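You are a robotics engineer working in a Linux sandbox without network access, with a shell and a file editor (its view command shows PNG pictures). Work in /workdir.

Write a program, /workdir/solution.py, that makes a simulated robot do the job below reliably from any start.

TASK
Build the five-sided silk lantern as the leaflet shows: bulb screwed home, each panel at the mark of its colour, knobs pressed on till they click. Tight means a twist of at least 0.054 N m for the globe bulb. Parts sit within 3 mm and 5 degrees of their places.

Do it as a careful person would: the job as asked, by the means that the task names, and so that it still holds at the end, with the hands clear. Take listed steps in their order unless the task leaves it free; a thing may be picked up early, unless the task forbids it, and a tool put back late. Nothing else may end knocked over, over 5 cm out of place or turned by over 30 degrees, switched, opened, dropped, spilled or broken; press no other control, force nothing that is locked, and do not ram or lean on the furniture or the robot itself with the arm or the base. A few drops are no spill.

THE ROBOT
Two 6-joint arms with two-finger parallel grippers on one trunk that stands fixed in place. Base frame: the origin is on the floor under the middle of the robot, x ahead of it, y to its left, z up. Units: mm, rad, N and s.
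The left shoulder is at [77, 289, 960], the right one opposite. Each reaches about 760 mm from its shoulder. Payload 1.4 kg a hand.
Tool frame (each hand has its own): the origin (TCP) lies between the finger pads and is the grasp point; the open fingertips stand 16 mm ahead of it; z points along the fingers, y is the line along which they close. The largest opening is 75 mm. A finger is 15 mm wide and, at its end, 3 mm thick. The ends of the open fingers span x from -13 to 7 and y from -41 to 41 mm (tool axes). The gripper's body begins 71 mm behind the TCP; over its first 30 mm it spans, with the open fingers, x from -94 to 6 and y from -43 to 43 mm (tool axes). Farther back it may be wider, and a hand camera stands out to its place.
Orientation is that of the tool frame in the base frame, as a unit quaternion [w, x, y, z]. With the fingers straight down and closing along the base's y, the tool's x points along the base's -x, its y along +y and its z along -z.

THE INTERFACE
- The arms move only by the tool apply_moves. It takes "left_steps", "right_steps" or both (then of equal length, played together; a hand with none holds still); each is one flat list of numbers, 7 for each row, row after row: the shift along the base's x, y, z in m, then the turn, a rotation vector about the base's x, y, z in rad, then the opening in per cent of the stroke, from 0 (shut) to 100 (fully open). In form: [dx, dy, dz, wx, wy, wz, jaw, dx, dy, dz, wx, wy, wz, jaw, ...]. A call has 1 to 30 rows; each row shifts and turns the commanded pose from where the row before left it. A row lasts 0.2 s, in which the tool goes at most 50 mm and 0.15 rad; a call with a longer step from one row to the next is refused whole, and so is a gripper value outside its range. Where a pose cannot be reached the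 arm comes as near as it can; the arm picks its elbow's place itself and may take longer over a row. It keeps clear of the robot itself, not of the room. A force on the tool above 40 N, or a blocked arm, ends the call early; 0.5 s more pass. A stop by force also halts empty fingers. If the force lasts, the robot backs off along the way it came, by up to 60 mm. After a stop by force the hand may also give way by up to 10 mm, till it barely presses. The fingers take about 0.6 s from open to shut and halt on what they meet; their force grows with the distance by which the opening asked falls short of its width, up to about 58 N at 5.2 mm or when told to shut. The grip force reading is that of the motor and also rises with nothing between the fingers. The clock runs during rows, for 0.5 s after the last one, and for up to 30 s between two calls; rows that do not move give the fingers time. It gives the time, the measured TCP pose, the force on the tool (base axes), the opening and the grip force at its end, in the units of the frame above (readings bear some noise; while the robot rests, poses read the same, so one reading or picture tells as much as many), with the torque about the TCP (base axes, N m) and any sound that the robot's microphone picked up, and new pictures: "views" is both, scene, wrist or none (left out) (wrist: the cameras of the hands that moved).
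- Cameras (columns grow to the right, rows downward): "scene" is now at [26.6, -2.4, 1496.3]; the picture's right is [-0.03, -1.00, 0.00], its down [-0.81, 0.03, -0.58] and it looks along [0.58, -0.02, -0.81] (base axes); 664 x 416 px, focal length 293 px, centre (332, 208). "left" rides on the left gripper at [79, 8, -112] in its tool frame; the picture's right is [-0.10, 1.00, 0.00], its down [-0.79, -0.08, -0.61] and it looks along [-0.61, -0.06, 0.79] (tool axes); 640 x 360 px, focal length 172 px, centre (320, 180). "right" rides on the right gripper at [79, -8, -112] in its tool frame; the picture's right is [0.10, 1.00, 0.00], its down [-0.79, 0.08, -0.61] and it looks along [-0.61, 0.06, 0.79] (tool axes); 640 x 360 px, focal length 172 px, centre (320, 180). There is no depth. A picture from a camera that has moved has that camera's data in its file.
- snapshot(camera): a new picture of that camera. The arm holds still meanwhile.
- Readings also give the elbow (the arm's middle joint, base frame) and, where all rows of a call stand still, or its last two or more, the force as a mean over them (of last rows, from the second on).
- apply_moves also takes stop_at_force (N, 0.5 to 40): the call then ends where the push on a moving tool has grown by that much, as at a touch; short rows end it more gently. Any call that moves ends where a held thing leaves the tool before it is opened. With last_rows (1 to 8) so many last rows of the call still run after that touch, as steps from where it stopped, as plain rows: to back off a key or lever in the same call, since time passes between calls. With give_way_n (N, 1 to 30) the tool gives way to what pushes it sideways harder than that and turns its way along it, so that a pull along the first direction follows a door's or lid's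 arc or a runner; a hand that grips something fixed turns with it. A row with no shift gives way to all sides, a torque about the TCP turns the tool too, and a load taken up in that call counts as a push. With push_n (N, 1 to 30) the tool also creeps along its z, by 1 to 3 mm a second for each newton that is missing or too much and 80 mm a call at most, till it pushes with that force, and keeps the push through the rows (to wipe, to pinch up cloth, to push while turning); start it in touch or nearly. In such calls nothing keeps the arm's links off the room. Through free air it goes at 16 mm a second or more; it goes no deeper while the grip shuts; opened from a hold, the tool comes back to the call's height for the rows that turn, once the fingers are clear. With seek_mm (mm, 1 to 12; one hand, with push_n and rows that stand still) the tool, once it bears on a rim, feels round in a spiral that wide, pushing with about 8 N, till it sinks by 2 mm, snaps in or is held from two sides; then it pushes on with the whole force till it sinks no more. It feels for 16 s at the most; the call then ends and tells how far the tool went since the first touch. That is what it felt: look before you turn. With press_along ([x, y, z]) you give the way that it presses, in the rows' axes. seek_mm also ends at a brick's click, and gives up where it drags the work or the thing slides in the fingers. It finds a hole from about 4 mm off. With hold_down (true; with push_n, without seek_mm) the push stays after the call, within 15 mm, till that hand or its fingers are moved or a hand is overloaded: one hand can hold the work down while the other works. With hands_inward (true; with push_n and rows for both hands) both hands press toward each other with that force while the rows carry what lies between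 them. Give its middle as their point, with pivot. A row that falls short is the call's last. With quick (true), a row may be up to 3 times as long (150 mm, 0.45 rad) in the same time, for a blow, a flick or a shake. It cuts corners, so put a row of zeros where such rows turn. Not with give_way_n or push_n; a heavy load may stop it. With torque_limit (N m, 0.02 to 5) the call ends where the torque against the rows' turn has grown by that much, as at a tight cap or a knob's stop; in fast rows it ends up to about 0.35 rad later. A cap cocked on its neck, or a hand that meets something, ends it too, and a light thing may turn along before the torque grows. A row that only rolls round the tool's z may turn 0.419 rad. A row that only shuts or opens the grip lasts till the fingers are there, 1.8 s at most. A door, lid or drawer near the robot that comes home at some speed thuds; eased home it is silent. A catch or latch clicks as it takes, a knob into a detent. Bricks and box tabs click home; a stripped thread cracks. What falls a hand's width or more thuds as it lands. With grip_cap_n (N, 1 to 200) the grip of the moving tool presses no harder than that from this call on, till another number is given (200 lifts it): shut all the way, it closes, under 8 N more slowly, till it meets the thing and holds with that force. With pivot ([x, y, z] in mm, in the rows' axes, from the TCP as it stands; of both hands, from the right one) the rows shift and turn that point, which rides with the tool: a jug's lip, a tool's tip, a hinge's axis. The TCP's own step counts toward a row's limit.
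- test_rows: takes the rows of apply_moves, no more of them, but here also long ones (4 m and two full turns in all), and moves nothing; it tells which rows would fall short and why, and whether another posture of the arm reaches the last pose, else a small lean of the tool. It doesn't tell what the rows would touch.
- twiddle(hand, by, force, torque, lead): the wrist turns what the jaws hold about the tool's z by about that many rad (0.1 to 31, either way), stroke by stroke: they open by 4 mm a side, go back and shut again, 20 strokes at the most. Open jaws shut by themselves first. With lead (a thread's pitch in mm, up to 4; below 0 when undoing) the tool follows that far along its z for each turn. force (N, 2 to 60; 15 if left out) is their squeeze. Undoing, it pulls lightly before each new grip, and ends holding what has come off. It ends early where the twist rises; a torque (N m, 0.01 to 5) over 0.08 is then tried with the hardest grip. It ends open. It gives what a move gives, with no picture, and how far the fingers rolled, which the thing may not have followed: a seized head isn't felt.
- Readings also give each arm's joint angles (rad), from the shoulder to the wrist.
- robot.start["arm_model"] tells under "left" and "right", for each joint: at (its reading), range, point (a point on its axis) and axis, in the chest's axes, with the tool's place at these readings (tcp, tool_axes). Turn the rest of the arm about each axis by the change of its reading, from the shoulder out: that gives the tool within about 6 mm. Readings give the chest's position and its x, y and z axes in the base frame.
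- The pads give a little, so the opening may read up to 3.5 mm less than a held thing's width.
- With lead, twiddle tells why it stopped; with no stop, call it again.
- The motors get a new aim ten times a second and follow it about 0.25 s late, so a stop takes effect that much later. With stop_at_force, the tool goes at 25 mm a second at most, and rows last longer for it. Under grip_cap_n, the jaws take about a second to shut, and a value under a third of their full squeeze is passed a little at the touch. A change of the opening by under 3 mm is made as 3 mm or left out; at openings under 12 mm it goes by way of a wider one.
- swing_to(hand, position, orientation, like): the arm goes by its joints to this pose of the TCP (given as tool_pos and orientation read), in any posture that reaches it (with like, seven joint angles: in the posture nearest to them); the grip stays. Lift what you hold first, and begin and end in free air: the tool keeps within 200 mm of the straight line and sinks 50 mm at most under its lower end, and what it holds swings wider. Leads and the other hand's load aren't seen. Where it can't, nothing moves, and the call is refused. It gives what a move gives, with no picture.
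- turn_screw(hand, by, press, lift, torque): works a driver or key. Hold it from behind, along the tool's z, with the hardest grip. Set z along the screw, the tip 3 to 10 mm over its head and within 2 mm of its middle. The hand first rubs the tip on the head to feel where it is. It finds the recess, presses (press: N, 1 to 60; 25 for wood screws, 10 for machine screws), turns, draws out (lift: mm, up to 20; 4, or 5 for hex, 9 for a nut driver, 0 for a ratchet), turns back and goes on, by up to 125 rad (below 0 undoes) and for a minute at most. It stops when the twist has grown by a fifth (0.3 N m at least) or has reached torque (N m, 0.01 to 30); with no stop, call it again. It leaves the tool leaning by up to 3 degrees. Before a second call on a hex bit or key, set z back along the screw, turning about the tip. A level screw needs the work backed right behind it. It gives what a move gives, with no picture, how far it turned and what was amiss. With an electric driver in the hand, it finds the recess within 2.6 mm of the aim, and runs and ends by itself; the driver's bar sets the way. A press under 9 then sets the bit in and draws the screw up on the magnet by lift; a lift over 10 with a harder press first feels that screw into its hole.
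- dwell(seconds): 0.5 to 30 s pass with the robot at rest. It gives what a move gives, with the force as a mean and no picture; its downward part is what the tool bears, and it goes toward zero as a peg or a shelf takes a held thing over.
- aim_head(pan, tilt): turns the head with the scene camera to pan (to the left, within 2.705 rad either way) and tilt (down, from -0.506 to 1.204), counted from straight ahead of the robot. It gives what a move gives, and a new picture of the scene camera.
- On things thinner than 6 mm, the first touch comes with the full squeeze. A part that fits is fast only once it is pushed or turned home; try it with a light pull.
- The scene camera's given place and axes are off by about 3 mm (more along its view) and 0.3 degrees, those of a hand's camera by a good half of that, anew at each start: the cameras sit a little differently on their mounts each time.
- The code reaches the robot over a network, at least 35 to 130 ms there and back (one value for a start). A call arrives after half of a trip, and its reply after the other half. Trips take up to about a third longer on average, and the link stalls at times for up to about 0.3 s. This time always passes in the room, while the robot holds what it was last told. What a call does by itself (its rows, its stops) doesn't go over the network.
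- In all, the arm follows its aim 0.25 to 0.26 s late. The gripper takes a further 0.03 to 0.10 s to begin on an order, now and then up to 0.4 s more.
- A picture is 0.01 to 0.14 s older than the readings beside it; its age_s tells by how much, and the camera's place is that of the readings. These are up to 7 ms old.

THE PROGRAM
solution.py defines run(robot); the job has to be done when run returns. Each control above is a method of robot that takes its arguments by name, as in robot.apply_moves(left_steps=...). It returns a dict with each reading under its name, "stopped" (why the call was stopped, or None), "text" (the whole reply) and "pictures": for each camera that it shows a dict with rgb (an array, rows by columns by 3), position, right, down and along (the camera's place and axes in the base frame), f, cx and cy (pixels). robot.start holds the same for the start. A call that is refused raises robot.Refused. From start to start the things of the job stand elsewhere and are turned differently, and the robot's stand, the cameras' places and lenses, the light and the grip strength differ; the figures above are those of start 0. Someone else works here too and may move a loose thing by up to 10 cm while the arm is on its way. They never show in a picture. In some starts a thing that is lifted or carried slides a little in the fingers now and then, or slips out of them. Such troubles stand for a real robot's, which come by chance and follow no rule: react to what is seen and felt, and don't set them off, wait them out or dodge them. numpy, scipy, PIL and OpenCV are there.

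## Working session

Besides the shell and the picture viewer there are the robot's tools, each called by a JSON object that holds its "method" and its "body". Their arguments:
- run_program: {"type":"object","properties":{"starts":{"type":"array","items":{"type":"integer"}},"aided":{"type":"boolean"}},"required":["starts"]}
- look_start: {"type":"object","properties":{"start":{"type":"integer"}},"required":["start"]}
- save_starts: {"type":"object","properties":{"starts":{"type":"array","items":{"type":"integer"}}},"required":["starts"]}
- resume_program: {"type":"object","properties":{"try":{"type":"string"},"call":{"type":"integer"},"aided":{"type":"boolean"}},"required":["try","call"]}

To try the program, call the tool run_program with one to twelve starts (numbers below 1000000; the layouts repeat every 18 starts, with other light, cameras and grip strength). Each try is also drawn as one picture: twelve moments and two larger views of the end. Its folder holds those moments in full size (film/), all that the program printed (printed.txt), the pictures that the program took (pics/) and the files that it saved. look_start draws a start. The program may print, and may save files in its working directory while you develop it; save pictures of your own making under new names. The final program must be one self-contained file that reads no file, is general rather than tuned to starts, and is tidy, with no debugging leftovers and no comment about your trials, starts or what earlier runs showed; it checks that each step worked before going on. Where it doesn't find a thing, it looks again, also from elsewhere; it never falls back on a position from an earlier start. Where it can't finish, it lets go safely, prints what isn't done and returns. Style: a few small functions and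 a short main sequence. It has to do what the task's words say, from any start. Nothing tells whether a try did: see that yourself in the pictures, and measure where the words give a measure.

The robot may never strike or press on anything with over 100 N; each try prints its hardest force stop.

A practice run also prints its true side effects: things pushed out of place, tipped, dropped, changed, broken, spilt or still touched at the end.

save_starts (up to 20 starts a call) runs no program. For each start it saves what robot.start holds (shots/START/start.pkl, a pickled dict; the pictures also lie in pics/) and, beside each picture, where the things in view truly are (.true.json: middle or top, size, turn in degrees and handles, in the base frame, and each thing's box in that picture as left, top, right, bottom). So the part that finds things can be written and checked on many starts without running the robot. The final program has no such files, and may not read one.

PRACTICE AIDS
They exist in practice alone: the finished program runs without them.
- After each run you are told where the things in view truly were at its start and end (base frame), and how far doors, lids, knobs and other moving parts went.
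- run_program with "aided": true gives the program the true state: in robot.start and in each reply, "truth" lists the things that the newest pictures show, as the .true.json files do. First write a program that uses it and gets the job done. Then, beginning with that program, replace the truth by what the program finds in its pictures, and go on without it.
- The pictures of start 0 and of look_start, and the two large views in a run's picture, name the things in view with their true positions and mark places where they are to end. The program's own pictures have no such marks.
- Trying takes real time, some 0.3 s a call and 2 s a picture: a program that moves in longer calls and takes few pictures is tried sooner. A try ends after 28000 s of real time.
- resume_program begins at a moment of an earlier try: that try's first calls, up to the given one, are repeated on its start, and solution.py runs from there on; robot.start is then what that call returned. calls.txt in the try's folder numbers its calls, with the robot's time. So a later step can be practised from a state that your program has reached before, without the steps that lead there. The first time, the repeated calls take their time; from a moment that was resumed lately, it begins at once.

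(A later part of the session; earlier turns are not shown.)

```bash
cd /workdir; cat src/p5_room.py src/p6_survey.py src/p7_plan.py
```

```text
# ---------------------------------------------------------------- the room, and ways through it

# Balls that cover an arm: the link that carries each, its centre there and its radius.
ARM_BALLS = np.array([[2, 10, 0, 20, 55], [2, 120, 0, 60, 40], [2, 185, 0, 60, 40], [3, 0, 0, 0, 42], [4, 48, 0, 0, 38], [4, -20, 0, 0, 34],
                      [6, -44, 0, -135, 38], [6, 35, 0, -122, 26], [6, 84, 0, -120, 28],
                      *[[6, x, y, -92, 24] for x in (-74, -44, -14) for y in (-28, 28)]])
# Sections of a finger: height in the tool frame, thickness, and where its back edge is.
FINGER = ((14.5, 3, -6), (8, 4.5, -9), (0, 6, -14), (-10, 8.5, -21), (-20, 12, -32), (-32, 17, -45), (-48, 23, -62))
FINGERTIP = np.array([[-7.0, 0, 16], [6, 0, 16]])
# The robot keeps these wider balls off its trunk.
GUARD_BALLS = np.array([[3, 0, 0, 0, 50], [4, -15, 0, 0, 34], [6, 83, 0, -118, 30],
                        *[[6, x, sign * y, z, r] for sign in (-1, 1)
                          for x, y, z, r in ((-11, 39, -49, 34), (-70, 31, -65, 42), (0, 22, 14, 18))]])
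TRUNK = Shape().body(box_corners((-300, 160), (-430, 430), (600, 860)))
for y in (-300, 300):
    TRUNK.body(np.r_[polygon(12, 58, 800), polygon(12, 58, 1015)] + [60, y, 0])


# How far a thing may be from where it is thought to be: mm and degrees, along and about its own level axes.
FIRM, LOOSE, SEATED = (0.7, 0.7, 0.05, 0.02, 0.02, 0.4), (4, 4, 0.1, 0.05, 0.05, 2), (0.7, 0.7, 1.0, 1.2, 1.2, 0.5)
DRAGGED, ANY_SLIP = (4, 4, 2, 2.5, 2.5, 12), (5, 0.4, 5, 0.2, 4, 0.3)


class Thing:
    """Something in the room. It may stand on another thing; a part also has a kind, and is seated once built in."""

    def __init__(self, name, shape, pose, play=LOOSE, kind=None, on=None):
        self.name, self.shape, self.pose, self.play, self.kind, self.on = name, shape, pose, play, kind, on
        self.racked, self.seated = on is not None, False
        self.unfound = self.origin = self.whereabouts

    @property
    def whereabouts(self):
        return self.pose, self.play, self.on

    @whereabouts.setter
    def whereabouts(self, values):
        self.pose, self.play, self.on = values

    @property
    def root(self):
        return self.on.root if self.on else self

    def doubt(self, play=None):
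        return spread(play or self.play, upright(self.pose[:3, 3], heading(self.pose[:3, 1]) - math.pi / 2))


def arm_balls(opening, load=()):
    """Balls that cover an arm with its fingers, and the points of a load in the tool frame."""
    fingers = [[6, x, sign * (opening + thick) / 2, z, thick / 2]
               for z, thick, back in FINGER for x in np.linspace(back, 6 - thick / 2, 3) for sign in (-1, 1)]
    return np.array([*ARM_BALLS, *fingers, *[[6, *point, 2] for point in load]])


def carried(arm, postures, balls, offsets):
    """Centres and radii of an arm's balls in these postures."""
    frames = np.stack(links(arm.side, postures + offsets[:6]), -3)[..., balls[:, 0].astype(int), :3, :]
    return np.einsum("...ij,...j", frames, np.c_[balls[:, 1:4], np.ones(len(balls))]) + offsets[6:], balls[:, 4]


def bulk(arm):
    """The room that an arm takes up, and needs for going down."""
    centres, radii = carried(arm, arm.q, arm_balls(arm.opening), arm.offsets)
    points = np.vstack([centres + (radii[:, None] + 28) * way for way in unit(box_corners(*[(-1, 0, 1)] * 3))])
    return Thing("arm", Shape().body(np.r_[points, points - 140 * UP]), np.eye(4))


class Room:
    """The two arms, of which one works while the other is parked or looks on, the loose things and the furniture."""

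    def __init__(self, robot):
        self.robot, self.things, self.furniture, self.blanks = robot, [], [], []
        self.left, self.right = self.arms = Arm(robot, "left"), Arm(robot, "right")
        self.left.other, self.right.other = self.right, self.left
        self.parked, self.watched, self.doubt = set(), None, np.zeros((24, 24))
        self.whim, self.random = 0.0, np.random.default_rng(0)

    def add(self, *details, **more):
        self.things.append(Thing(*details, **more))
        return self.things[-1]

    def family(self, thing):
        return [thing] + [rider for other in self.things if other.on is thing for rider in self.family(other)]

    def whole(self, thing, members=None):
        return Group(*[(member.shape, inv(thing.pose) @ member.pose) for member in members or self.family(thing)])

    def move(self, thing, pose):
        change = pose @ inv(thing.pose)
        for member in self.family(thing):
            member.pose = change @ member.pose

    def solids(self, *but, grow=0.7):
        """What may block a camera's view: the things and the hands."""
        hands = [gripper_shape(arm.opening + 1).solids(arm.pose, 1.0) for arm in self.arms]
        return sum([thing.shape.solids(thing.pose, grow) for thing in self.things if thing not in but] + hands, [])

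    def see(self, arm, thing, play=None):
        """Find a thing near its place in the hand's picture; a Kalman filter shares the surprise between it and the arms."""
        if play or thing is not self.watched:
            self.watched, self.doubt = thing, block_diag(self.doubt[:18, :18], thing.doubt(play))
        self.doubt += block_diag(np.diag(np.r_[self.left.drift, self.right.drift]), 0.04 * thing.doubt())
        self.left.drift[:] = self.right.drift[:] = 0
        shows = np.hstack([-each.sway(thing.pose[:3, 3]) * (each is arm) for each in self.arms] + [np.eye(6)])
        firm = [member for member in self.family(thing) if member is thing or member.play[3] < 2.5]
        total, before = shows @ self.doubt @ shows.T, arm.pose
        fit = locate(arm.look(), self.solids(*firm), self.whole(thing, firm), thing.pose, total)
        if fit.good:
            gain = self.doubt @ shows.T @ np.linalg.inv(total)
            for each, change in zip(self.arms, np.split(gain[:18] @ twist_to(thing.pose, fit.pose), 2)):
                each.correct(change)
            self.doubt -= gain @ (total - fit.covariance) @ gain.T
            self.move(thing, arm.pose @ inv(before) @ fit.pose)
        return fit.good

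    def see_held(self, arm, looker, slip):
        """Follow the held part's pose in the fingers; a jump is believed only where it suits the picture much better."""
        part = arm.held
        scene, doubt = (looker.look(), self.solids(part)), spread(slip, arm.pose, part.pose)
        if part.kind is BULBS and looker is not arm:
            starts = arm.pose @ turn(1, np.radians(range(-24, 25, 4))) @ arm.hold
            fits = [Fit(*scene, BARE_BULB, part.pose, doubt, start, (3, 2, 1.5, 1.5)) for start in starts]
        else:
            fits = [Fit(*scene, part.shape, part.pose, doubt / 12, reaches=(2.5, 2, 1.5)),
                    locate(*scene, part.shape, part.pose, doubt, tries=3)]
        fit = max(fits, key=lambda fit: fit.share - 0.04 * min(np.linalg.norm(twist_to(fit.pose, part.pose)), 3))
        found = fit.share > 0.35 and fit.count > 10
        if found:
            part.pose, arm.hold = fit.pose, inv(arm.pose) @ fit.pose
            arm.hold_doubt = np.linalg.inv(fit.information + np.linalg.inv(spread(ANY_SLIP, arm.pose, part.pose)))
        return found

    def clearance(self, arm, postures, opening, load=(), but=(), also=()):
        """For each posture, the gap between the arm and all else; the fingertips may come down to the table."""
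        centres, radii = carried(arm, postures, arm_balls(opening, load), arm.offsets)
        gaps = centres[..., 2] - TABLE + np.where(radii < 4, 12, 0)
        for thing in (*self.things, *self.furniture, *also):
            if thing not in but and thing is not arm.held:
                gaps = np.minimum(gaps, thing.shape.distance(thing.pose, centres))
        guards, widths = carried(arm, postures, GUARD_BALLS, np.zeros(9))
        return np.minimum((gaps - radii).min(-1), (TRUNK.distance(np.eye(4), guards) - widths).min(-1))

    def cost(self, arm, tools, opening, care=4.0, **obstacles):
        """How awkward tool poses are: leaning, near a joint's limit or near things; infinite where impossible.

        A little whim after a setback keeps the next try from being just the same."""
        postures = arm.posture(tools)
        cost = 1 + tools[..., 2, 2] + (0.06 / np.maximum(leeway(postures) - 0.05, 1e-6)) ** 2
        fair = cost < 6
        if fair.any():
            cost[fair] += (care / np.maximum(self.clearance(arm, postures[fair], opening, **obstacles), 1e-6)) ** 2
        return np.where(cost < 12, cost + self.whim * self.random.random(cost.shape), np.inf)

    def waypoints(self, arm, ends):
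        """Batches of postures to pass through: first some above and behind both ends, then ever wider scattered ones."""
        clear = [inverse(arm.side, raised(pose, rise) @ shift(z=-back)) for pose in forward(arm.side, ends)
                 for rise in (0, 60, 130, 200) for back in (0, 80)]
        clear += [end - [0, rise, 0, 0, 0, 0] for end in ends for rise in (0.15, 0.3, 0.5)]
        yield np.array([[swing, *q[1:]] for q in clear for swing in ends[:, 0]])
        for scatter in (0.12, 0.25, 0.4, 0.6):
            yield ends[0] + self.random.uniform(-0.1, 1.1, (100, 1)) * (ends[1] - ends[0]) + self.random.normal(0, scatter, (100, 6))

    def route(self, arm, goal, margin):
        """Postures that lead to the goal posture past everything, from a roadmap that is checked as needed."""
        load = place(arm.hold, arm.held.shape.filling()) if arm.held else ()
        opening = max(arm.opening, 0 if arm.held else arm.jaw)
        also = [bulk(other) for other in self.arms if other is not arm and other.name not in self.parked]
        nodes = ends = np.array([arm.q, goal])
        at_ends, blocked = self.clearance(arm, ends, opening, load, also=also) - 1.5, set()

        def free(postures):
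            allowed = (at_ends + 2.5 * margin * np.abs(postures[:, None] - ends).max(-1)).min(1)
            return self.clearance(arm, postures, opening, load, also=also) > np.minimum(allowed, margin)

        for fresh in self.waypoints(arm, ends):
            nodes = np.r_[nodes, fresh[(leeway(fresh) > 0.05) & free(fresh)]]
            lengths = np.linalg.norm((nodes[:, None] - nodes) * [1, 1, 1, 0.5, 0.5, 0.25], axis=2) + 0.15
            for _ in range(80):
                tolls = 0.1 * np.bincount([node for edge in blocked for node in edge], minlength=len(nodes))
                for a, b in blocked:
                    lengths[a, b] = lengths[b, a] = np.inf
                before, path = dijkstra(lengths + tolls, indices=1, return_predecessors=True)[1], [0]
                while path[-1] != 1 and before[path[-1]] >= 0:
                    path.append(before[path[-1]])
                if path[-1] != 1:
                    break
                bad = [(a, b) for a, b in zip(path, path[1:])
                       if not free(np.linspace(nodes[a], nodes[b], int(lengths[a, b] / 0.025))).all()]
                if not bad:
                    return nodes[path[1:]]
                blocked.update(bad)
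        return None

    def go(self, arm, pose, jaw=None):
        """Take the tool to a pose in free air, with the other arm out of the way."""
        self.park(arm.other)
        self.travel(arm, pose, jaw)

    def park(self, arm):
        if arm.name not in self.parked:
            self.travel(arm, hand_pose((225, 470 * arm.side, 990), 0))
            self.parked.add(arm.name)

    def travel(self, arm, pose, jaw=None):
        arm.jaw, arm.way_out, goal = arm.jaw if jaw is None else jaw, None, arm.posture(pose)
        arm.anchor()
        for margin in (16.0, 8.0) if leeway(goal) > 0 else ():
            path = self.route(arm, goal, margin)
            if path is not None:
                self.parked.discard(arm.name)
                return arm.follow([q for q in path for _ in range(2)][:-1])
        raise Setback("no way for the %s arm" % arm.name)


# ---------------------------------------------------------------- finding the parts

AWAY = upright((5000, 0, TABLE))
CLEAR = {"base": 0.25, "ring": 0.35, "panel rack": 0.05, "post rack": 0.12, "bulb": 0.25, "holder": 0.12, "knob": 0.27}
WARY = 1.5
Find = namedtuple("Find", "clarity pose")


def stock(room):
    """Enter all the things of the job, as yet far away."""
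    room.base = room.add("base", BASE, AWAY, FIRM, BASES)
    room.ring = room.add("ring", RING, AWAY, kind=RINGS)
    rack = room.add("panel rack", PANEL_RACK, AWAY)
    room.panels = [room.add("panel", PANELS["silk"], AWAY @ slot, (0.5, 1, 0.3, 3, 0.2, 1), SILKS, rack) for slot in PANEL_SLOTS]
    rack = room.add("post rack", POST_RACK, AWAY)
    room.posts = [room.add("post", POST, AWAY @ bore, (1, 1, 0.3, 2, 2, 1), POSTS, rack) for bore in POST_BORES]
    room.bulb = room.add("bulb", BULB, AWAY @ LYING_BULB, (5, 5, 0.2, 0.1, 0.5, 8), BULBS)
    room.holder = room.add("holder", HOLDER, AWAY)
    room.knobs = [room.add("knob", KNOB, AWAY, kind=KNOBS) for _ in range(5)]


def missing(room):
    return [thing for thing in room.things if thing.on is None and thing.pose[0, 3] > 2000]


def head_picture(room, pan=0.0, tilt=1.0):
    for arm in room.arms:
        room.park(arm)
    return Picture(room.robot.aim_head(pan=pan, tilt=tilt)["pictures"]["scene"])


def best_fit(picture, shape, poses, others=(), blanks=()):
    """The best pose near any of these, and how clearly the shape shows there; places that drew a blank count for less."""
    found = [Find(0.0, AWAY)]
    for pose in poses:
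        fit = locate(picture, others, shape, pose, spread((5, 5, 0.1, 0.05, 0.05, 4)), 0.7, 2)
        outline = shape.outline(fit.pose, picture.eye, others)
        clarity = fit.share * scores(picture, outline, fit.pose[:3, 3], np.zeros((1, 6)), (1.5, 2.5))[0]
        found.append(Find(clarity * 0.7 ** sum(near(fit.pose, blank, 12, 360) for blank in blanks), fit.pose))
    return max(found, key=lambda find: find.clarity)


def find_table(room, picture):
    """Find the leaflet, and from it the table's corner and the furniture."""
    cells = [upright((x, y, TABLE), rad(yaw)) for x in range(350, 900, 100) for y in range(50, 750, 100)
             for yaw in range(-18, 19, 6)]
    leaflet = best_fit(picture, LEAFLET, scan(picture, LEAFLET, cells, 10)[:4]).pose
    room.table = locate(picture, TRUNK.solids(np.eye(4), 5), TABLE_TOP, leaflet @ shift(-342, 25), spread((12, 15, 0.1, 0.05, 0.05, 2))).pose
    room.furniture += [Thing("leaflet", LEAFLET_STAND, leaflet), Thing("furniture", furniture_shape(), room.table)]


def table_gaps(room, points, but=()):
    """How far points on the table are from its edges and from other things."""
    x, y, _ = np.moveaxis(place(inv(room.table), points), -1, 0)
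    gaps = [thing.shape.distance(thing.pose, points + 8 * UP) for thing in room.things + room.furniture if thing not in but]
    return np.min([*gaps, x + 22, 18 - y], 0)


def spot(room, thing, picture):
    """Search the free and open part of the work place for a thing."""
    def allowed(cell, shifts):
        middles = place(cell, np.mean(thing.shape.corners, 0)) + shifts
        return (table_gaps(room, middles * [1, 1, 0] + TABLE * UP, family) > 12) & ~hidden(middles, picture.eye, known)

    rest = shift(*-thing.pose[:2, 3]) @ thing.pose
    yaws = range(0, 360, 12) if rest[2, 2] < 0.9 else [0] if thing.shape in (KNOB, HOLDER) else range(-35, 36, 7)
    family = room.family(thing)
    known = room.solids(*family, *[other for other in room.things if other.root in missing(room)], grow=5)
    shape, others = room.whole(thing), room.solids(*family) + TRUNK.solids(np.eye(4))
    cells = [upright(place(room.table, (x, y, -TABLE)), rad(yaw)) @ rest
             for x in range(30, 400, 100) for y in range(-30, -1000, -100) for yaw in yaws]
    step = 4 if np.ptp(thing.shape.corners) < 100 else 8
    return best_fit(picture, shape, scan(picture, shape, cells, step, others, allowed)[:5], others, room.blanks)


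def believe(room, thing, find, caution=1.0):
    """Take a find for the thing's place if it is clear enough."""
    clear = find.clarity > caution * CLEAR[thing.name]
    if clear and not near(find.pose, thing.pose, 10, 4):
        room.move(thing, find.pose)
    return clear


def colour_votes(picture, patches):
    """How much each patch of points looks like each of the five colours."""
    pixels = picture.pixels(np.array(patches))
    return np.array([picture.likeness(LAYER[colour], pixels).mean(1) for colour in COLOURS]).T


def matched(votes):
    return [COLOURS[k] for k in linear_sum_assignment(np.sqrt(votes), maximize=True)[1]]


def survey(room):
    """Find the furniture and the loose things; the base and the racks have to be known before the hands go near."""
    picture = head_picture(room)
    if not room.things:
        find_table(room, picture)
        stock(room)
    for thing in missing(room):
        if not believe(room, thing, spot(room, thing, picture)) and thing.name in ("base", "panel rack", "post rack"):
            search(room, thing)


# ---------------------------------------------------------------- choosing an arm and a grasp

STAND_OFF, HOVER, DETOUR = 55.0, 28.0, 2.5
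Move = namedtuple("Move", "cost arm grasp start end")


def holding_costs(room, arm, part, poses, grasps, lift):
    """How awkward it is to take or leave a part, for each of its poses and each grasp."""
    kind, tools = part.kind, poses[:, None] @ grasps
    costs = np.zeros(tools.shape[:2])
    yielding = [panel for panel in room.panels if kind is SILKS and not panel.seated]
    for poses, opening, most in ((raised(tools, lift), kind.width, np.inf), (tools, kind.opening, np.inf),
                                 (tools, kind.width, np.inf), (tools @ shift(z=-STAND_OFF), kind.opening, np.inf),
                                 (raised(tools, lift + 20), kind.width, 3.0)):
        fair = np.isfinite(costs)
        costs[fair] += np.minimum(room.cost(arm, poses[fair], opening, but=[part, *yielding]), most) / 4
    return costs


def best_move(room, part, start, ends, entry=0.0):
    """The least awkward way to take a part from its pose to one of the ends in one grasp, or in the one it is held in."""
    moves, kind, holders = [], part.kind, [arm for arm in room.arms if arm.held is part]
    ends = (np.reshape(ends, (-1, 1, 4, 4)) @ kind.turns).reshape(-1, 4, 4)
    for arm in holders or room.arms:
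        grasps = inv(arm.hold)[None] if holders else kind.grasps
        picks = np.zeros((1, 1)) if holders else holding_costs(room, arm, part, start @ kind.turns, grasps, kind.lift)
        puts = holding_costs(room, arm, part, ends, grasps, entry + 8)
        costs = picks.min(0) + puts.min(0)
        k = costs.argmin()
        moves.append(Move(costs[k], arm, grasps[k], start @ kind.turns[picks[:, k].argmin()], ends[puts[:, k].argmin()]))
    return min(moves, key=lambda move: move.cost)


def stops(room, part):
    """Poses in which a part can be left to be taken anew: turned where it stands, or where both arms reach it."""
    if part.racked:
        return [part.pose @ turn(2, rad(angle)) for angle in (-90, -60, 60, 90) if part.kind is POSTS and part.on]
    points = box_corners(range(230, 520, 20), range(-160, 300, 20), [TABLE])
    points = points[table_gaps(room, points, [part]) > np.ptp(part.shape.corners) / 2 + 25]
    points = sorted(points, key=lambda point: np.linalg.norm(point - shoulder(-np.sign(point[1] + 1))))[:6:3]
    rest = inv(shift(*AWAY[:2, 3])) @ part.unfound[0]
    middle = place(rest, np.mean(part.shape.corners, 0))
    return [upright((*point[:2], 0), rad(yaw)) @ shift(*-middle[:2]) @ rest
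            for point in points for yaw in range(0, 360, 60 if part.kind is BULBS else 360)]


def next_move(room, part, seats):
    """The move to a seat if one grasp will do, else the move to a stop on the way."""
    direct = best_move(room, part, part.pose, seats, part.kind.entry)
    ways = [(direct.cost, direct)]
    for stop in stops(room, part) if direct.cost > DETOUR + 1 else []:
        first = best_move(room, part, part.pose, stop)
        ways.append((DETOUR + first.cost + best_move(room, part, stop, seats, part.kind.entry).cost, first))
    cost, move = min(ways, key=lambda way: way[0])
    if cost == np.inf:
        raise Setback("no grasp takes the %s to its place" % part.name, None if move.arm.held else part)
    return move, move is direct


def crowds(room, pose):
    """Whether the finished lantern, in this pose, would keep the hands from a knob."""
    scene = {"but": room.things, "also": [Thing("lantern", LANTERN, pose)]}
    grips = [(knob.pose @ KNOBS.turns)[:, None] @ KNOBS.grasps for knob in room.knobs if near(knob.pose, pose, 240, 360)]
    return any(min(room.cost(arm, tools, KNOBS.opening, **scene).min() for arm in room.arms) > 1.5 for tools in grips)


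def work_place(room):
    """Where the base can be slid to so that the right arm reaches all its sides and the left all its corners."""
    here = room.base.pose[:3, 3]
    points = np.r_[[here], box_corners(range(280, 560, 8), range(-220, 120, 8), [TABLE])]
    right, left = (np.linalg.norm(points[:, :2] - shoulder(side)[:2], axis=1) for side in (-1, 1))
    costs = np.maximum(right - 345, 0) + 0.7 * np.maximum(left - 510, 0) + 0.1 * np.linalg.norm(points - here, axis=1)
    for point in points[costs.argsort()]:
        facing = heading(shoulder(-1) - point) - heading(room.base.pose[:3, 0])
        swing = min((wrapped(facing + rad(angle), FIFTH) for angle in (-27, 27)), key=abs)
        poses = [nudged(room.base.pose, share * np.r_[point - here, 0, 0, swing]) for share in (0.4, 0.7, 1.0)]
        rim = place(np.array(poses), np.vstack([np.linspace(*polygon(5, 106)[[k - 1, k]], 9) for k in range(5)]))
        if np.all(table_gaps(room, rim, [room.base]).min(1) > [4, 8, 12]) and not crowds(room, poses[-1]):
            return poses[-1]
    return room.base.pose
```

```bash
cd /workdir; cat src/p8_skills.py
```

```text
# ---------------------------------------------------------------- handling the parts

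PECKS, SPOTS = 10, box_corners(np.arange(-5, 5.1, 0.5), np.arange(-5, 5.1, 0.5), [0])


def sight(room, arm, thing, play=None):
    if not room.see(arm, thing, play):
        raise Setback("the %s is not where it was" % thing.name, thing)


def view(room, arm, point, distance, yaws=range(0, 360, 15)):
    """Take a hand to where its camera looks down on a point."""
    tools = hand_poses(point, yaws, range(0, 41, 10)) @ shift(z=-distance)
    room.go(arm, tools[room.cost(arm, tools, arm.opening, 20.0).argmin()])


def search(room, thing):
    """Look for a thing with the head and, until it shows beyond doubt, with the hands from several places."""
    finds = [spot(room, thing, head_picture(room))]
    for x, y in ((230, 180), (230, 0), (380, 250), (230, -180), (380, -100), (330, -380)):
        if believe(room, thing, finds[-1], WARY):
            return
        arm = room.left if y >= 0 else room.right
        with contextlib.suppress(Setback):
            view(room, arm, (x, y, TABLE), 170)
        finds.append(spot(room, thing, arm.look()))
    if not believe(room, thing, max(finds, key=lambda find: find.clarity)):
        room.blanks.clear()
        raise Setback("the %s is nowhere to be seen" % thing.name)


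def look_on(room, arm):
    """A hand sees a tall part only end on: bring the other one to where it sees the part's side, and what lies below."""
    other, frame = arm.other, upright(arm.held.pose[:3, 3], heading(arm.pose[:3, 1]) - math.pi / 2)
    angles, downs, distances = box_corners(np.radians([*range(-45, 46, 15), *range(135, 226, 15)]), (0.2, 0.6), (190, 240)).T
    eyes = place(frame, np.c_[np.sin(angles), np.cos(angles), downs] * (distances / np.hypot(1, downs))[:, None])
    tools = hand_poses((0, 0, 0), range(0, 360, 15), range(0, 51, 10))
    tools = np.array([shift(*eye) for eye in eyes])[:, None] @ tools @ shift(*-other.mount[:3, 3])
    points = place(inv(tools), place(frame, box_corners((-45, 0, 45), [0], (-110, -40, 30, 110))))
    ahead = place(inv(other.mount), points)
    blocked = hidden(points.reshape(-1, 3), other.mount[:3, 3], gripper_shape(other.opening).solids(np.eye(4), 3))
    seen = np.all(np.abs(ahead[..., :2]) < ahead[..., 2:] * [1.6, 0.95], -1) & ~blocked.reshape(points.shape[:-1])
    costs = 8 * (1 - seen.mean(-1)) + (2 * np.sin(angles) ** 2 + distances / 100)[:, None]
    fair = seen.mean(-1) > 0.7
    costs = costs[fair] + room.cost(other, tools[fair], other.opening, 30.0, also=[bulk(arm)])
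    for k in costs.argsort()[:min(3, np.isfinite(costs).sum())]:
        if room.route(other, other.posture(tools[fair][k]), 16.0) is not None:
            return room.travel(other, tools[fair][k])


def approach(room, arm, part, grasp, distance, must_see):
    if part.on:
        sight(room, arm, part.on)
    if must_see:
        sight(room, arm, part)
    else:
        room.see(arm, part)
    goal = part.pose @ grasp @ shift(z=-distance)
    arm.glide(goal, 12 if distance else 6)
    arm.settle(goal, 1.5 if distance else 1.0)


def feel_table(arm):
    """Touch the table with the fingertips, which tells the hand's height better than the sight of a small thing."""
    for _ in range(3):
        before = arm.pose[2, 3]
        arm.dip(7)
        if arm.pose[2, 3] > before - 5:
            arm.correct(np.eye(9)[8] * (TABLE - place(arm.pose, FINGERTIP)[:, 2].min()))
            return arm.dip(-5)


def close_in(room, arm, part, grasp):
    """Bring the open hand to a grasp, given in the part's frame, looking at the part on the way."""
    room.go(arm, part.pose @ grasp @ shift(z=-STAND_OFF), part.kind.opening)
    arm.way_out = arm.pose
    for distance in (38.0, 0.0):
        approach(room, arm, part, grasp, distance, must_see=part.kind is not SILKS)
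    if part.kind is KNOBS and not part.on:
        feel_table(arm)
        approach(room, arm, part, grasp, 0.0, must_see=False)


def take(room, part, move):
    arm, kind = move.arm, part.kind
    part.pose = move.start
    close_in(room, arm, part, move.grasp)
    error = twist_to(np.eye(4), inv(part.pose @ move.grasp) @ arm.pose)
    arm.grip(0, grip_cap_n=kind.squeeze)
    part.origin, arm.clicked = part.whereabouts, False
    arm.held, arm.hold = part, inv(move.grasp @ nudged(np.eye(4), error * [1, 0, 1, 0, 1, 0]))
    if not arm.grips:
        arm.held = None
        raise Setback("the fingers missed the %s" % part.name)
    arm.way_out = raised(arm.pose, kind.entry + 8 if part.play is SEATED else kind.lift)


def let_go(arm, kind):
    arm.held, arm.way_out = None, arm.pose @ shift(z=-STAND_OFF)
    arm.grip(kind.opening)
    arm.withdraw()


def take_aim(room, arm, host=None):
    """See afresh where the host is and how the part sits in the fingers, with the other hand too if it looks on."""
    kind, arm.hold_doubt = arm.held.kind, spread(ANY_SLIP, arm.pose, arm.held.pose)
    if not arm.grips:
        raise Setback("the %s has slipped out" % arm.held.name)
    if host:
        sight(room, arm, host)
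    if kind.slip and not room.see_held(arm, arm, kind.slip):
        room.see_held(arm, arm, 2.5 * np.array(kind.slip))
    if host and arm.other.name not in room.parked and room.see(arm.other, host):
        room.see_held(arm, arm.other, kind.side_slip)
    if not near(arm.hold, arm.planned_hold, np.inf, 8):
        raise Setback("the %s has turned in the fingers" % arm.held.name)


def height(arm, seat):
    return arm.held.pose[2, 3] - seat[2, 3]


def feel_tip(arm, seat):
    """The held part's tip rests on its seat's rim: correct the part's pose in the way that the picture left open."""
    part = arm.held.pose
    rates = np.r_[UP, np.cross(part[:3, 2] * arm.held.kind.tip, UP)]
    leaning = arm.hold_doubt @ rates
    gap = np.clip(arm.held.kind.entry - height(arm, seat), -3, 3)
    arm.held.pose = nudged(part, 0.8 * gap * leaning / (rates @ leaning))
    arm.hold = inv(arm.pose) @ arm.held.pose


def peck(arm, seat, belief):
    """Set the held part's tip down where its way in most likely is; if it doesn't go in there, that grows less likely."""
    kind, spot = arm.held.kind, SPOTS[belief.argmax()]
    arm.settle(seat @ shift(*spot + kind.entry * UP) @ inv(arm.hold), 0.6, place(arm.hold, kind.tip * UP), 7, True)
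    arm.dip(height(arm, seat) - kind.entry + 2)
    landing = place(inv(seat) @ arm.held.pose, kind.tip * UP)
    arm.dip(6)
    if height(arm, seat) < kind.entry - 4.5:
        return True
    feel_tip(arm, seat)
    trail = np.linspace(landing, place(inv(seat) @ arm.held.pose, kind.tip * UP), 8)
    belief *= 1 - 0.85 * np.exp(-((SPOTS - trail[:, None])[..., :2] ** 2).sum(2).min(0) / 1.5)
    arm.dip(height(arm, seat) - kind.entry - 3)
    return False


def sink(arm, seat):
    """Lower the held part all the way into its seat, stirring where it catches."""
    catches = 0
    while catches < 3:
        before = height(arm, seat)
        arm.glide(raised(seat, max(before - 30, -2)) @ inv(arm.hold), 6)
        if np.linalg.norm(twist_to(seat, arm.held.pose)[:2]) > 7:
            break
        if height(arm, seat) < 2 or before - 2 < height(arm, seat) < max(5, arm.held.kind.entry / 10):
            return True
        if height(arm, seat) > before - 2:
            arm.stir(raised(seat, before) @ inv(arm.hold), np.zeros(3), 3, rad(2), 4)
            catches += 1
    return arm.clicked


def enter(room, arm, host, at, hover):
    """Peck at the seat until the held part goes in; after every few pecks in vain, rise and take a better aim."""
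    kind, across = arm.held.kind, (inv(host.pose @ at) @ arm.pose)[:3, 1]
    belief = np.exp(-((SPOTS ** 2).sum(1) + (SPOTS @ across) ** 2) / 7)
    for attempt in range(PECKS):
        arm.way_out = raised(host.pose @ at, kind.entry + 6) @ inv(arm.hold)
        arm.glide(arm.way_out, 6)
        blocked = arm.force[2] > 3.0
        if not blocked:
            take_aim(room, arm, host)
            if peck(arm, host.pose @ at, belief):
                arm.held.origin = host.pose @ at, SEATED, host
                if sink(arm, host.pose @ at):
                    return
        if blocked or attempt % 3 == 1:
            arm.withdraw()
            arm.glide(hover(), 8)
            if kind.side_slip and arm.other.name in room.parked:
                look_on(room, arm)
                belief = belief ** 0.3
            take_aim(room, arm, host)
            arm.settle(hover(), 1.5)
    raise Setback("the %s does not go in" % arm.held.name)


def put(room, arm, host, at, entry):
    """Carry the held part to a pose in the host's frame, or in the room's if there is no host, and set it in."""
    def tool(up, aside=0.0):
        return raised((host.pose if host else np.eye(4)) @ at, entry + up) @ shift(y=aside) @ inv(arm.hold)

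    arm.withdraw()
    arm.held.on = None
    take_aim(room, arm)
    hovers = [(HOVER, 0), *itertools.product((HOVER, 19, 10), (-22, 22))]
    best = np.argmin(room.cost(arm, np.array([tool(*hover) for hover in hovers]), arm.opening) + [0, 1, 1, 2, 2, 3, 3])
    room.go(arm, tool(*hovers[best]))
    if host and arm.held.kind is BULBS:
        look_on(room, arm)
    take_aim(room, arm, host)
    arm.settle(tool(*hovers[best]), 1.5)
    if host:
        enter(room, arm, host, at, lambda: tool(*hovers[best]))
    else:
        sink(arm, at)


def swivel(arm, end):
    """Turn the held part where it stands."""
    arm.glide(raised(end, 1.5) @ inv(arm.hold), 20)
    arm.settle(raised(end, 1.5) @ inv(arm.hold), 1.0)


def bring(room, part, host, seats):
    """Take a part to the handiest of these seats on the host, leaving it on the way if need be; the hand keeps hold of it."""
    if part.root in missing(room):
        search(room, part.root)
    for _ in range(3):
        move, direct = next_move(room, part, host.pose @ seats)
        arm, at = move.arm, inv(host.pose) @ move.end
        arm.planned_hold = inv(move.grasp)
        if not arm.held:
            take(room, part, move)
        if direct:
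            put(room, arm, host, at, part.kind.entry)
            return arm, at
        if part.racked:
            swivel(arm, move.end)
        else:
            put(room, arm, None, move.end, 0.0)
            part.play = part.unfound[1]
        let_go(arm, part.kind)
    raise Setback("the %s cannot be taken to its place" % part.name)


def nestle(arm):
    arm.bear(3.0)
    arm.bear(0.0)


def press(arm):
    """Press the held knob down harder and harder, until it clicks or the arm can do no more."""
    with contextlib.suppress(Setback):
        for push in range(8, 27, 3):
            if not arm.clicked:
                arm.bear(push)
    arm.anchor()
    arm.bear(0.0)


def build_in(room, part, host, seats, finish=nestle):
    """Set a part into one of the seats, let go of it, and see that it stays there."""
    arm, at = bring(room, part, host, np.array(seats))
    finish(arm)
    let_go(arm, part.kind)
    part.whereabouts = host.pose @ at, SEATED, host
    if not arm.clicked:
        sight(room, arm, room.base)
        seen = room.see(arm, part) or part.kind is SILKS
        if part.kind is KNOBS or not (seen and near(host.pose @ at, part.pose, 3, 5)):
            raise Setback("the %s is not home" % part.name)
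    part.pose, part.seated = host.pose @ at, True
```

```bash
cd /workdir; cat src/p9_job.py; cat dev/x0.py dev/e20.py dev/dry.py
```

```text
# ---------------------------------------------------------------- the steps of the leaflet

# The wrist's reading (N m) of a tight bulb: twice what is asked, as friction shows in it too.
TIGHT = 0.11


def get_bearings(room):
    """Let each hand look at the base, which shows how far off its readings are, and read the colours of the marks."""
    votes, patch = 0, box_corners(range(-12, 13, 4), (-14, -12, -10), [0])
    for arm in room.arms:
        view(room, arm, place(room.base.pose, DECK * UP), 130)
        arm.calibrate()
        sight(room, arm, room.base)
        votes += colour_votes(arm.look(), [place(room.base.pose @ side(k), patch) for k in range(5)])
    room.marks = matched(votes)


def slide_base(room):
    """Slide the base by its socket to where both arms can work on it; the hand has to lead it, as it lags behind."""
    base = room.base
    goal = lead = work_place(room)

    def placed():
        return np.abs(twist_to(base.pose, goal) / [9, 9, 99, 1, 1, rad(5)]).max() < 1

    if placed():
        return
    _, arm, grasp, _, _ = best_move(room, base, base.pose, goal)
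    close_in(room, arm, base, grasp)
    arm.grip(0, grip_cap_n=BASES.squeeze)
    for _ in range(5):
        hold, arm.way_out = inv(arm.pose) @ base.pose, lead @ grasp @ shift(z=-STAND_OFF)
        arm.glide(lead @ grasp, 8, push=-5.0)
        base.pose = set_down(arm.pose @ hold)
        room.see(arm, base, DRAGGED)
        if placed():
            break
        lead = nudged(lead, twist_to(base.pose, goal).clip(*np.outer((-1, 1), [8, 8, 0, 0, 0, 0.3])))
    arm.bear(0.0)
    let_go(arm, BASES)
    sight(room, arm, base, DRAGGED)
    base.pose = set_down(base.pose)
    sight(room, arm, base, LOOSE)


def set_bulb(room):
    def steady(arm):
        nestle(arm)
        take_aim(room, arm, room.base)
        pose = inv(room.base.pose) @ room.bulb.pose
        if math.hypot(*pose[:2, 3]) > 4 or pose[2, 2] < math.cos(rad(6)):
            raise Setback("the bulb would topple")

    build_in(room, room.bulb, room.base, [shift(z=BULB_CAUGHT)], steady)


def on_globe(room, arm, lean, angles):
    """Tool poses that hold the globe of the bulb in its socket, turned by these angles from straight ahead of the arm."""
    globe = place(room.base.pose, (BULB_CAUGHT - 2 + GLOBE_HEIGHT) * UP)
    return hand_poses(globe, math.degrees(heading(globe - shoulder(arm.side))) + np.array(angles), [lean])


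def screwing_plan(room):
    """The arm, the least lean and the widest sweep with which the bulb can be turned."""
    for lean, sweep, arm in itertools.product((0, 10, 20, 30), (80, 48), (room.right, room.left)):
        tools = on_globe(room, arm, lean, (0, 0, -sweep, sweep))
        tools[0] = tools[0] @ shift(z=-STAND_OFF)
        if leeway(arm.posture(tools)).min() > 0.08:
            return arm, lean, sweep
    raise Setback("the bulb is out of reach")


def screw_bulb(room):
    """Turn the bulb stroke by stroke, with a grip so light that it slips before the thread could strip."""
    (arm, lean, sweep), twists = screwing_plan(room), []
    room.go(arm, on_globe(room, arm, lean, [0])[0] @ shift(z=-STAND_OFF), BULBS.opening)
    sight(room, arm, room.base)
    sight(room, arm, room.bulb)
    arm.way_out = arm.pose
    arm.glide(on_globe(room, arm, lean, [0])[0], 8)
    while len(twists) < 90:
        back = on_globe(room, arm, lean, range(-sweep if twists else 0, sweep + 1, 16))
        arm.follow(arm.posture(back))
        arm.settle(back[-1], 1.0)
        arm.grip(0, grip_cap_n=8 if len(twists) < 60 else 12)
        for angle in range(sweep, -sweep, -16):
            arm.follow(arm.posture(on_globe(room, arm, lean, (angle - 5, angle - 11, angle - 16))), rest=2)
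            twists.append(arm.twist)
            if sum(twists[-3:]) > 3 * TIGHT:
                let_go(arm, BULBS)
                room.bulb.pose = room.base.pose @ shift(z=BULB_HOME)
                return sight(room, arm, room.bulb)
        arm.grip(BULBS.opening)
    raise Setback("the bulb does not get tight")


def vacant(room, host, seats):
    taken = [thing.pose[:3, 3] for thing in room.things if thing.seated]
    return [at for at in seats if np.linalg.norm(taken - (host.pose @ at)[:3, 3], axis=1).min() > 6]


def set_post(room):
    """Set the next post of the rack into the farthest empty hole."""
    holes = vacant(room, room.base, [corner(k) for k in range(5)])
    farthest = max(holes, key=lambda at: np.linalg.norm((room.base.pose @ at)[:3, 3] - shoulder(-1)))
    build_in(room, next(post for post in room.posts if not post.seated), room.base, [farthest])


def read_colours(room):
    rack, arm = room.panels[0].on, room.right
    yaw = round(math.degrees(heading(rack.pose[:3, 0])))
    view(room, arm, place(rack.pose, (0, 0, 110)), 70, yaw + np.array([-50, -40, -30, 30, 40, 50]))
    sight(room, arm, rack)
    for panel in room.panels:
        room.see(arm, panel)
    patch = box_corners(range(-32, 33, 4), [0], (100, 104, 108))
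    votes = colour_votes(arm.look(), [place(panel.pose, patch) for panel in room.panels])
    for panel, colour in zip(room.panels, matched(votes)):
        panel.name, panel.shape = colour + " panel", PANELS[colour]


def set_panel(room):
    panel = next(panel for panel in room.panels if not panel.seated)
    build_in(room, panel, room.base, [side(room.marks.index(panel.name.split()[0]))])


def set_ring(room):
    """Set the ring over the pins; from then on they stand where it holds them."""
    build_in(room, room.ring, room.base, [shift(z=DECK + POST_HEIGHT)])
    for post in room.posts:
        post.on = room.ring


def set_knob(room):
    """Press a knob on the pin that suits it best: first those with room round them, and those that only one arm reaches."""
    def urgency(knob):
        return (knob in [arm.held for arm in room.arms], knob not in missing(room),
                min(table_gaps(room, knob.pose[None, :3, 3], [knob])[0], 22), np.linalg.norm(knob.pose[:3, 3] - shoulder(-1)))

    loose = [knob for knob in room.knobs if not knob.seated]
    if loose:
        pins = vacant(room, room.ring, [shift(*point) for point in polygon(5, HOLE_RADIUS, RING_HEIGHT)])
        build_in(room, max(loose, key=urgency), room.ring, pins, press)


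# ---------------------------------------------------------------- setbacks, and the main sequence

TRIES = 8


def back_off(room):
    """Take the hands out of what they were at. What has slipped out has most likely fallen back; what has clicked stays."""
    for arm in room.arms:
        arm.anchor()
        part = arm.held
        if part and (arm.clicked or not arm.grips):
            part.whereabouts, part.seated = part.origin, arm.clicked
            let_go(arm, part.kind)
        elif arm.way_out is not None:
            arm.grip(arm.jaw if part else max(arm.jaw, arm.opening + 12))
            arm.withdraw()


def find_again(room, thing):
    """A part that was not at its place may lie anywhere on the table; else what it stands on may have been moved."""
    if thing.kind and not (thing.racked or thing.seated or thing is room.base):
        room.blanks += [thing.pose] * (thing.kind is KNOBS)
        thing.whereabouts = thing.unfound
    before, root = room.base.pose, thing.root
    believe(room, root, spot(room, root, head_picture(room)), WARY if root in missing(room) else 1.0)
    if room.base.pose is not before:
        arm = room.left if room.right.held else room.right
        view(room, arm, place(room.base.pose, 100 * UP), 150)
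        sight(room, arm, room.base, LOOSE)


def persist(room, step):
    """Do a step; after a setback, back off, find anew what was astray and try again."""
    astray = None
    for attempt in range(TRIES):
        room.whim = 0.2 * attempt
        try:
            if attempt:
                back_off(room)
            if astray:
                find_again(room, astray)
            return step(room)
        except Setback as setback:
            if attempt == TRIES - 1:
                raise
            print("Trying again, as", setback)
            astray = setback.astray


def stand_down(room):
    """Set down what the hands still hold, and take them clear."""
    back_off(room)
    for arm in room.arms:
        if arm.held:
            part, arm.planned_hold = arm.held, arm.hold
            put(room, arm, None, part.origin[0], part.kind.lift)
            let_go(arm, part.kind)
        room.park(arm)


JOB = {"finding the parts": [survey, get_bearings],
       "placing the base": [slide_base],
       "screwing in the bulb": [set_bulb, screw_bulb],
       "setting the posts": [set_post] * 5,
       "setting the panels": [read_colours] + [set_panel] * 5,
       "setting the ring": [set_ring],
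       "pressing on the knobs": [set_knob] * 5}


def run(robot):
    room, to_do = Room(robot), list(JOB)
    try:
        for task, steps in JOB.items():
            for step in steps:
                persist(room, step)
            to_do.remove(task)
        print("The lantern is built.")
    except Setback as setback:
        print("Giving up, as %s. Not done: %s." % (setback, ", ".join(to_do)))
    with contextlib.suppress(Setback):
        persist(room, stand_down)
# ---- experiment helpers
import sys,pickle,io,base64,zlib,time,traceback
np.set_printoptions(precision=1,suppress=True,linewidth=200)
LOG=[]; CUR={}
DEG=np.array([1,1,1,57.3,57.3,57.3])
def fmt(v): return '['+' '.join('%.1f'%x for x in v)+']'
TXT=[]
def say(*a,loud=False):
    TXT.append(' '.join(map(str,(CUR['robot'].n,*a))))
    if loud: print(TXT[-1][:200] if 'Traceback' not in TXT[-1] else TXT[-1])
class Rec:
    """robot wrapper that logs"""
    def __init__(s,robot): s._r=robot; s.start=robot.start; s.Refused=robot.Refused; s.n=0; s.truth=robot.start.get('truth'); LOG.append(dict(robot.start,call='start',n=0)); CUR['robot']=s
    def __getattr__(s,k):
        f=getattr(s._r,k)
        def g(**kw):
            r=f(**kw); s.n+=1
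            if r.get('truth'): s.truth=r['truth']
            e=dict(r,call=k,n=s.n,kw={a:b for a,b in kw.items() if 'steps' not in a})
            e['pictures']={c:dict(p,rgb=cv2.imencode('.png',np.asarray(p['rgb'],np.uint8))[1]) for c,p in r['pictures'].items()}
            LOG.append(e)
            extra=[l for l in r['text'].split('\n') if l and not l.startswith(('time','left_','right_','chest','head','left joints','right joints','stops so far'))]
            if r.get('stopped') or (extra and k not in('snapshot','aim_head')): say('  [%s]'%k,r.get('stopped') or '',*extra,loud=True)
            return r
        return g
def things(T,name): return [t for t in T or [] if name in t['name']]
def truth_base(t): return upright(t['centre'],rad(t['yaw']+90))@shift(-10.13,0,-30)
def save(): pickle.dump(LOG,open('log.pkl','wb')); open('say.txt','w').write('\n'.join(TXT)+'\n')
def guard(f):
    def run(robot):
        try: f(Rec(robot))
        except Setback as e: say('SETBACK',e,[f.name for f in traceback.extract_tb(e.__traceback__) if f.name not in('g','run')],loud=True)
        except Exception: say(traceback.format_exc()[-1000:],loud=True)
        finally: save()
    return run
_locate=locate; _fi=Fit.__init__
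def _fi2(s,*a,**k): _fi(s,*a,**k); CUR.setdefault('fits',[]).append(s); del CUR['fits'][:-8]
Fit.__init__=_fi2
def locate(pic,oth,shape,expected,cov,*a,**k):
    f=_locate(pic,oth,shape,expected,cov,*a,**k); CUR['fit']=(f,[(pic,oth)],shape,expected); CUR['cov']=cov; return f
_pi=Picture.__init__
def _pi2(s,data):
    _pi(s,data); s.entry=next((r for r in reversed(LOG) if r['pictures']),None)
Picture.__init__=_pi2
def _logfit(tag,own=None):
    f,views,shape,E=CUR['fit']; names={id(v):k for k,v in _named().items()}
    for pic,oth in views:
        e=pic.entry
        e.setdefault('fits',[]).append((tag,pic.pixels(shape.outline(f.pose,pic.eye,oth)[0]),pic.pixels(shape.outline(E,pic.eye,oth)[0]))); e['cam']=pic.pose.copy()
        e.setdefault('refit',[]).append(dict(tag=tag,members=[(names.get(id(m)),at) for m,at in getattr(shape,'members',[(shape,np.eye(4))])],E=E,cov=CUR['cov'],others=[o.astype(np.float32) for o in oth],cam=pic.pose.copy(),pose=f.pose,share=f.share,count=f.count,mates=[p.entry['n'] for p,_ in views]))
    d=twist_to(E,f.pose) if own is None else twist_to(inv(own)@E,inv(own)@f.pose)
    say('   ',tag,'%d/%.2f'%(f.count,f.share),fmt(d*DEG),'' if f.good else 'BAD')
_see,_held=Room.see,Room.see_held
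def see(s,arm,thing,*a,**k):
    r=_see(s,arm,thing,*a,**k); _logfit(arm.name[0]+' see '+thing.name); return r
def see_held(s,arm,looker,*a,**k):
    CUR['fits']=[]; r=_held(s,arm,looker,*a,**k)
    if r: CUR['fit']=(min(CUR['fits'],key=lambda f:np.abs(f.pose-arm.pose@arm.hold).sum()),*CUR['fit'][1:])
    _logfit(looker.name[0]+' held '+arm.held.name,arm.pose); return r
Room.see,Room.see_held=see,see_held
def wrap(name,before=None,after=None,owner=None):
    f=getattr(owner,name) if owner else globals()[name]
    def g(*a,**k):
        if before: before(*a,**k)
        r=f(*a,**k)
        if after: after(r,*a,**k)
        return r
    setattr(owner,name,g) if owner else globals().__setitem__(name,g)
lean=lambda P: round(math.degrees(math.acos(np.clip(-P[2,2],-1,1))))
wrap('take',lambda room,part,m: say('TAKE',part.name,m.arm.name,'cost %.1f'%m.cost,'lean',lean(m.start@m.grasp),lean(m.end@m.grasp),fmt(m.start[:3,3])),lambda r,room,part,m: say('  gripped',m.arm.opening,fmt(twist_to(inv(m.grasp),m.arm.hold)*DEG),'F',fmt(m.arm.force)))
def relp(arm,seat,tag):
    t=twist_to(np.eye(4),inv(seat)@arm.pose@arm.hold)*DEG; say('  ',tag,fmt(t),'F',fmt(seat[:3,:3].T@arm.force),'o',arm.opening); return t[2]
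wrap('enter',lambda room,arm,host,at,*a: CUR.__setitem__('seat',lambda: host.pose@at))
def _rel(tag): return lambda r,arm,*a,**k: relp(arm,CUR['seat'](),tag) if arm.held and CUR.get('seat') is not None else None
wrap('glide',None,_rel('glide'),Arm); wrap('stir',None,_rel('STIR'),Arm); wrap('bear',None,_rel('bear'),Arm); wrap('dip',None,_rel('dip'),Arm); wrap('settle',None,_rel('settle'),Arm)
wrap('let_go',lambda *a,**k: CUR.__setitem__('seat',None))
_follow=Arm.follow
def follow(s,postures,push=0.0,**k):
    q0,a0=s.q,s.aim
    try: _follow(s,postures,push,**k)
    finally: LOG[-1]['follow']=dict(arm=s.name,q0=q0,aim0=a0,goal=np.array(postures),aim=s.aim,q=s.q,push=push,force=s.force,held=s.held and s.held.name)
Arm.follow=follow
def _named():
    out={k:v for k,v in globals().items() if isinstance(v,(Shape,Kind))}
    for k,v in list(globals().items()):
        if isinstance(v,dict) and k.isupper() and k!='CUR': out.update({(k,c):s for c,s in v.items() if isinstance(s,Shape)})
    return out
def checkpoint(room,tag):
    names={id(v):k for k,v in _named().items()}; names[id(room.robot)]='robot'
    if LOG[-1]['call']=='snapshot': room.left.read(room.robot.dwell(seconds=0.5))
    class P(pickle.Pickler):
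        def persistent_id(s,o):
            if isinstance(o,type) and o.__name__ in globals() and globals()[o.__name__] is o and o.__module__==Room.__module__: return ('class',o.__name__)
            if isinstance(o,dict) and 'pictures' in o: return 'reply'
            if isinstance(o,Picture): return 'none'
            return names.get(id(o))
    buf=io.BytesIO(); P(buf).dump(room); LOG[-1].setdefault('ck',{})[tag]=(room.robot.n,base64.b85encode(zlib.compress(buf.getvalue()))); say('CHECKPOINT',tag)
def restore(robot):
    named=_named(); named.update(robot=robot,reply=robot.start,none=None)
    class U(pickle.Unpickler):
        def persistent_load(s,k): return globals()[k[1]] if k[0]=='class' else named[k]
    robot.n=STATE[0]; LOG[0]['n']=robot.n
    return U(io.BytesIO(zlib.decompress(base64.b85decode(STATE[1])))).load()
def report(room,key):
    T=room.robot.truth; b=things(T,'base')
    if not b: return
    B=truth_base(b[0])
    say('   truth',*['%s %s y%d t%s;'%(t['name'].split()[0 if 'panel' in t['name'] else -1],fmt(place(inv(B),np.array(t['centre']))),wrapped(t['yaw']-b[0]['yaw']-90,360),t.get('tilt')) for t in things(T,key) if np.linalg.norm(np.array(t['centre'][:2])-B[:2,3])<110])

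_print=print
def print(*a):
    e=sys.exc_info()[1]
    if a[0]=='Trying again, as': say('SETBACK',e,[f.name for f in traceback.extract_tb(e.__traceback__) if f.name not in('g','run','persist')])
    if a[0].startswith('Giving up'): say('SETBACK FINAL',e,[f.name for f in traceback.extract_tb(e.__traceback__) if f.name not in('g','run','persist')])
    _print(*[str(x)[:150] if a[0]=='Trying again, as' else x for x in a])
_travel=Room.travel
def travel(s,arm,pose,jaw=None):
    try: _travel(s,arm,pose,jaw)
    except Setback as e:
        if 'no way' in str(e): g=arm.posture(pose); say('NOWAY',fmt(arm.q*57.3),fmt(g*57.3),'leeway %.2f'%leeway(g),fmt(s.clearance(arm,np.array([arm.q,g]),arm.opening,place(arm.hold,arm.held.shape.filling()) if arm.held else ())))
        raise
Room.travel=travel
wrap('look_on',None,lambda r,room,arm: say('  witness at',fmt(place(inv(arm.held.pose)@arm.other.pose,arm.other.mount[:3,3])),'lean',lean(arm.other.pose)))
wrap('calibrate',None,lambda r,arm: say('  calibrate',arm.name,CUR['fit'][0].count,'%.2f'%CUR['fit'][0].share,fmt(twist_to(np.eye(4),inv(arm.pose)@CUR['fit'][0].pose)*DEG)),Arm)
wrap('feel_table',lambda arm: CUR.__setitem__('z',arm.offsets[8]),lambda r,arm: say('  table felt dz %.1f'%(arm.offsets[8]-CUR['z']),'F',fmt(arm.force)))
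wrap('spot',None,lambda r,room,thing,pic: say('  spot',thing.name,fmt(r.pose[:3,3]),'%.2f'%r.clarity))
def _after(r,room,f):
    if f.__name__.startswith(('set','screw','slide')): report(room,f.__name__.split('_')[1])
    checkpoint(room,'s%d'%CUR.setdefault('k',0)); CUR['k']+=1
    if f in (get_bearings,read_colours): say(room.marks,[p.name for p in room.panels])
    if f is stand_down: say('ALL DONE' if all(k.seated for k in room.knobs) else 'STOOD DOWN')
wrap('screwing_plan',None,lambda r,room: say('  screw',r[0].name,*r[1:]))
wrap('persist',None,_after)
run=guard(run)
# dry.py S..: whole job on an ideal kinematic robot, vision stubbed; checks logic and planning
from a33 import *
import util,traceback
class Dry:
    Refused=KeyError
    def __init__(s,room,start):
        s.room,s.start,s.n,s.turns=room,start,0,0; s.q={}; s.cmd={}; s.op={'left':75.,'right':75.}; s.worst=(99,'')
        for a in room.arms: s.q[a.name]=a.q.copy(); s.cmd[a.name]=forward(a.side,a.q)
    def reply(s,**more):
        s.n+=1; r=dict(stopped=None,text='',heard='snap' if any(a.held and a.held.name=='knob' and a.push>5 for a in s.room.arms) else None,pictures=s.start['pictures'])
        for a in s.room.arms:
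            q=s.q[a.name]; r.update({a.name+'_joint angles':np.insert(q,2,0),a.name+'_tool_pos':forward(a.side,q)[:3,3],a.name+'_opening':s.op[a.name],a.name+'_wrist_force':[0,0,0],a.name+'_wrist_torque':[0,0,.2*(s.turns>4)]})
        return r
    def apply_moves(s,**k):
        for a in s.room.arms:
            for row in np.reshape(k.get(a.name+'_steps',[]),(-1,7)):
                s.cmd[a.name]=nudged(s.cmd[a.name],row[:6]*[1e3,1e3,1e3,1,1,1]); aim=inverse(a.side,s.cmd[a.name])
                s.q[a.name]=np.clip(s.q[a.name],aim-.8*SLACK[1],aim-.8*SLACK[0]); s.op[a.name]=row[6]*.75
                if row[6]==0:
                    t=min((t for t in s.room.things if t.kind),key=lambda t:t.shape.distance(t.pose,(a.pose@shift(z=8))[None,:3,3])[0]) if not a.held else a.held
                    s.op[a.name]=t.kind.width
        if k.get('grip_cap_n')==8: s.turns+=1
        return s.reply()
    def swing_to(s,hand,like,**k):
        a=getattr(s.room,hand); s.q[hand]=np.delete(like,2); s.cmd[hand]=forward(a.side,s.q[hand]); return s.reply()
    def snapshot(s,**k): return s.reply()
    def aim_head(s,**k): return s.reply()
def desc(m):
    l=lambda P: '%d'%round(math.degrees(math.acos(np.clip(-(P@m.grasp)[2,2],-1,1))))
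    return '%s%.1f(%s>%s)'%(m.arm.name[0],m.cost,l(m.start),l(m.end))
def held(s,arm,*a): arm.hold_doubt=np.eye(6); return True
util.feel_table=lambda a: None; Arm.bear=lambda s,p: setattr(s,'clicked',s.clicked or p>5); Arm.calibrate=lambda s: None; Room.see=lambda *a,**k: True; Room.see_held=held
util.enter=lambda room,arm,host,at,h: (arm.glide(host.pose@at@inv(arm.hold),6),arm.settle(host.pose@at@inv(arm.hold),.5))
_take=util.take; OUT=[]
def take(room,part,m): OUT.append(part.name[:2]+':'+desc(m)); _take(room,part,m)
util.take=take
_r=Room.route
def route(s,arm,goal,margin):
    t=time.time(); r=_r(s,arm,goal,margin)
    if r is None: OUT.append('FAIL%d'%margin)
    elif time.time()-t>1.5 or len(r)>3: OUT.append('[%d,%.0fs]'%(len(r),time.time()-t))
    return r
Room.route=route
_sp=util.screwing_plan
def sp(room): r=_sp(room); OUT.append('screw:%s%d/%d'%(r[0].name[0],*r[1:])); return r
util.screwing_plan=sp
if __name__=='__main__':
  for s in map(int,sys.argv[1:]):
    t=time.time(); room=saved_room(s); marks=room.marks; names=[p.name.split()[0] for p in room.panels]; d=Dry(room,room.robot.start); room.robot=room.left.robot=room.right.robot=d; room.parked=set(); OUT.clear()
    for p in room.panels: p.play=(0.5,1,0.3,3,0.2,1)
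    ans=[marks,names]; util.matched=lambda v: ans.pop(0)
    for f in sum(JOB.values(),[])[1:]+[stand_down]:
        try: f(room)
        except Setback as e: OUT.append('!!%s %s'%(e,[f.name for f in traceback.extract_tb(e.__traceback__)][1:])); break
    print(s,*OUT,'calls',d.n,'%ds'%(time.time()-t),flush=True)
```

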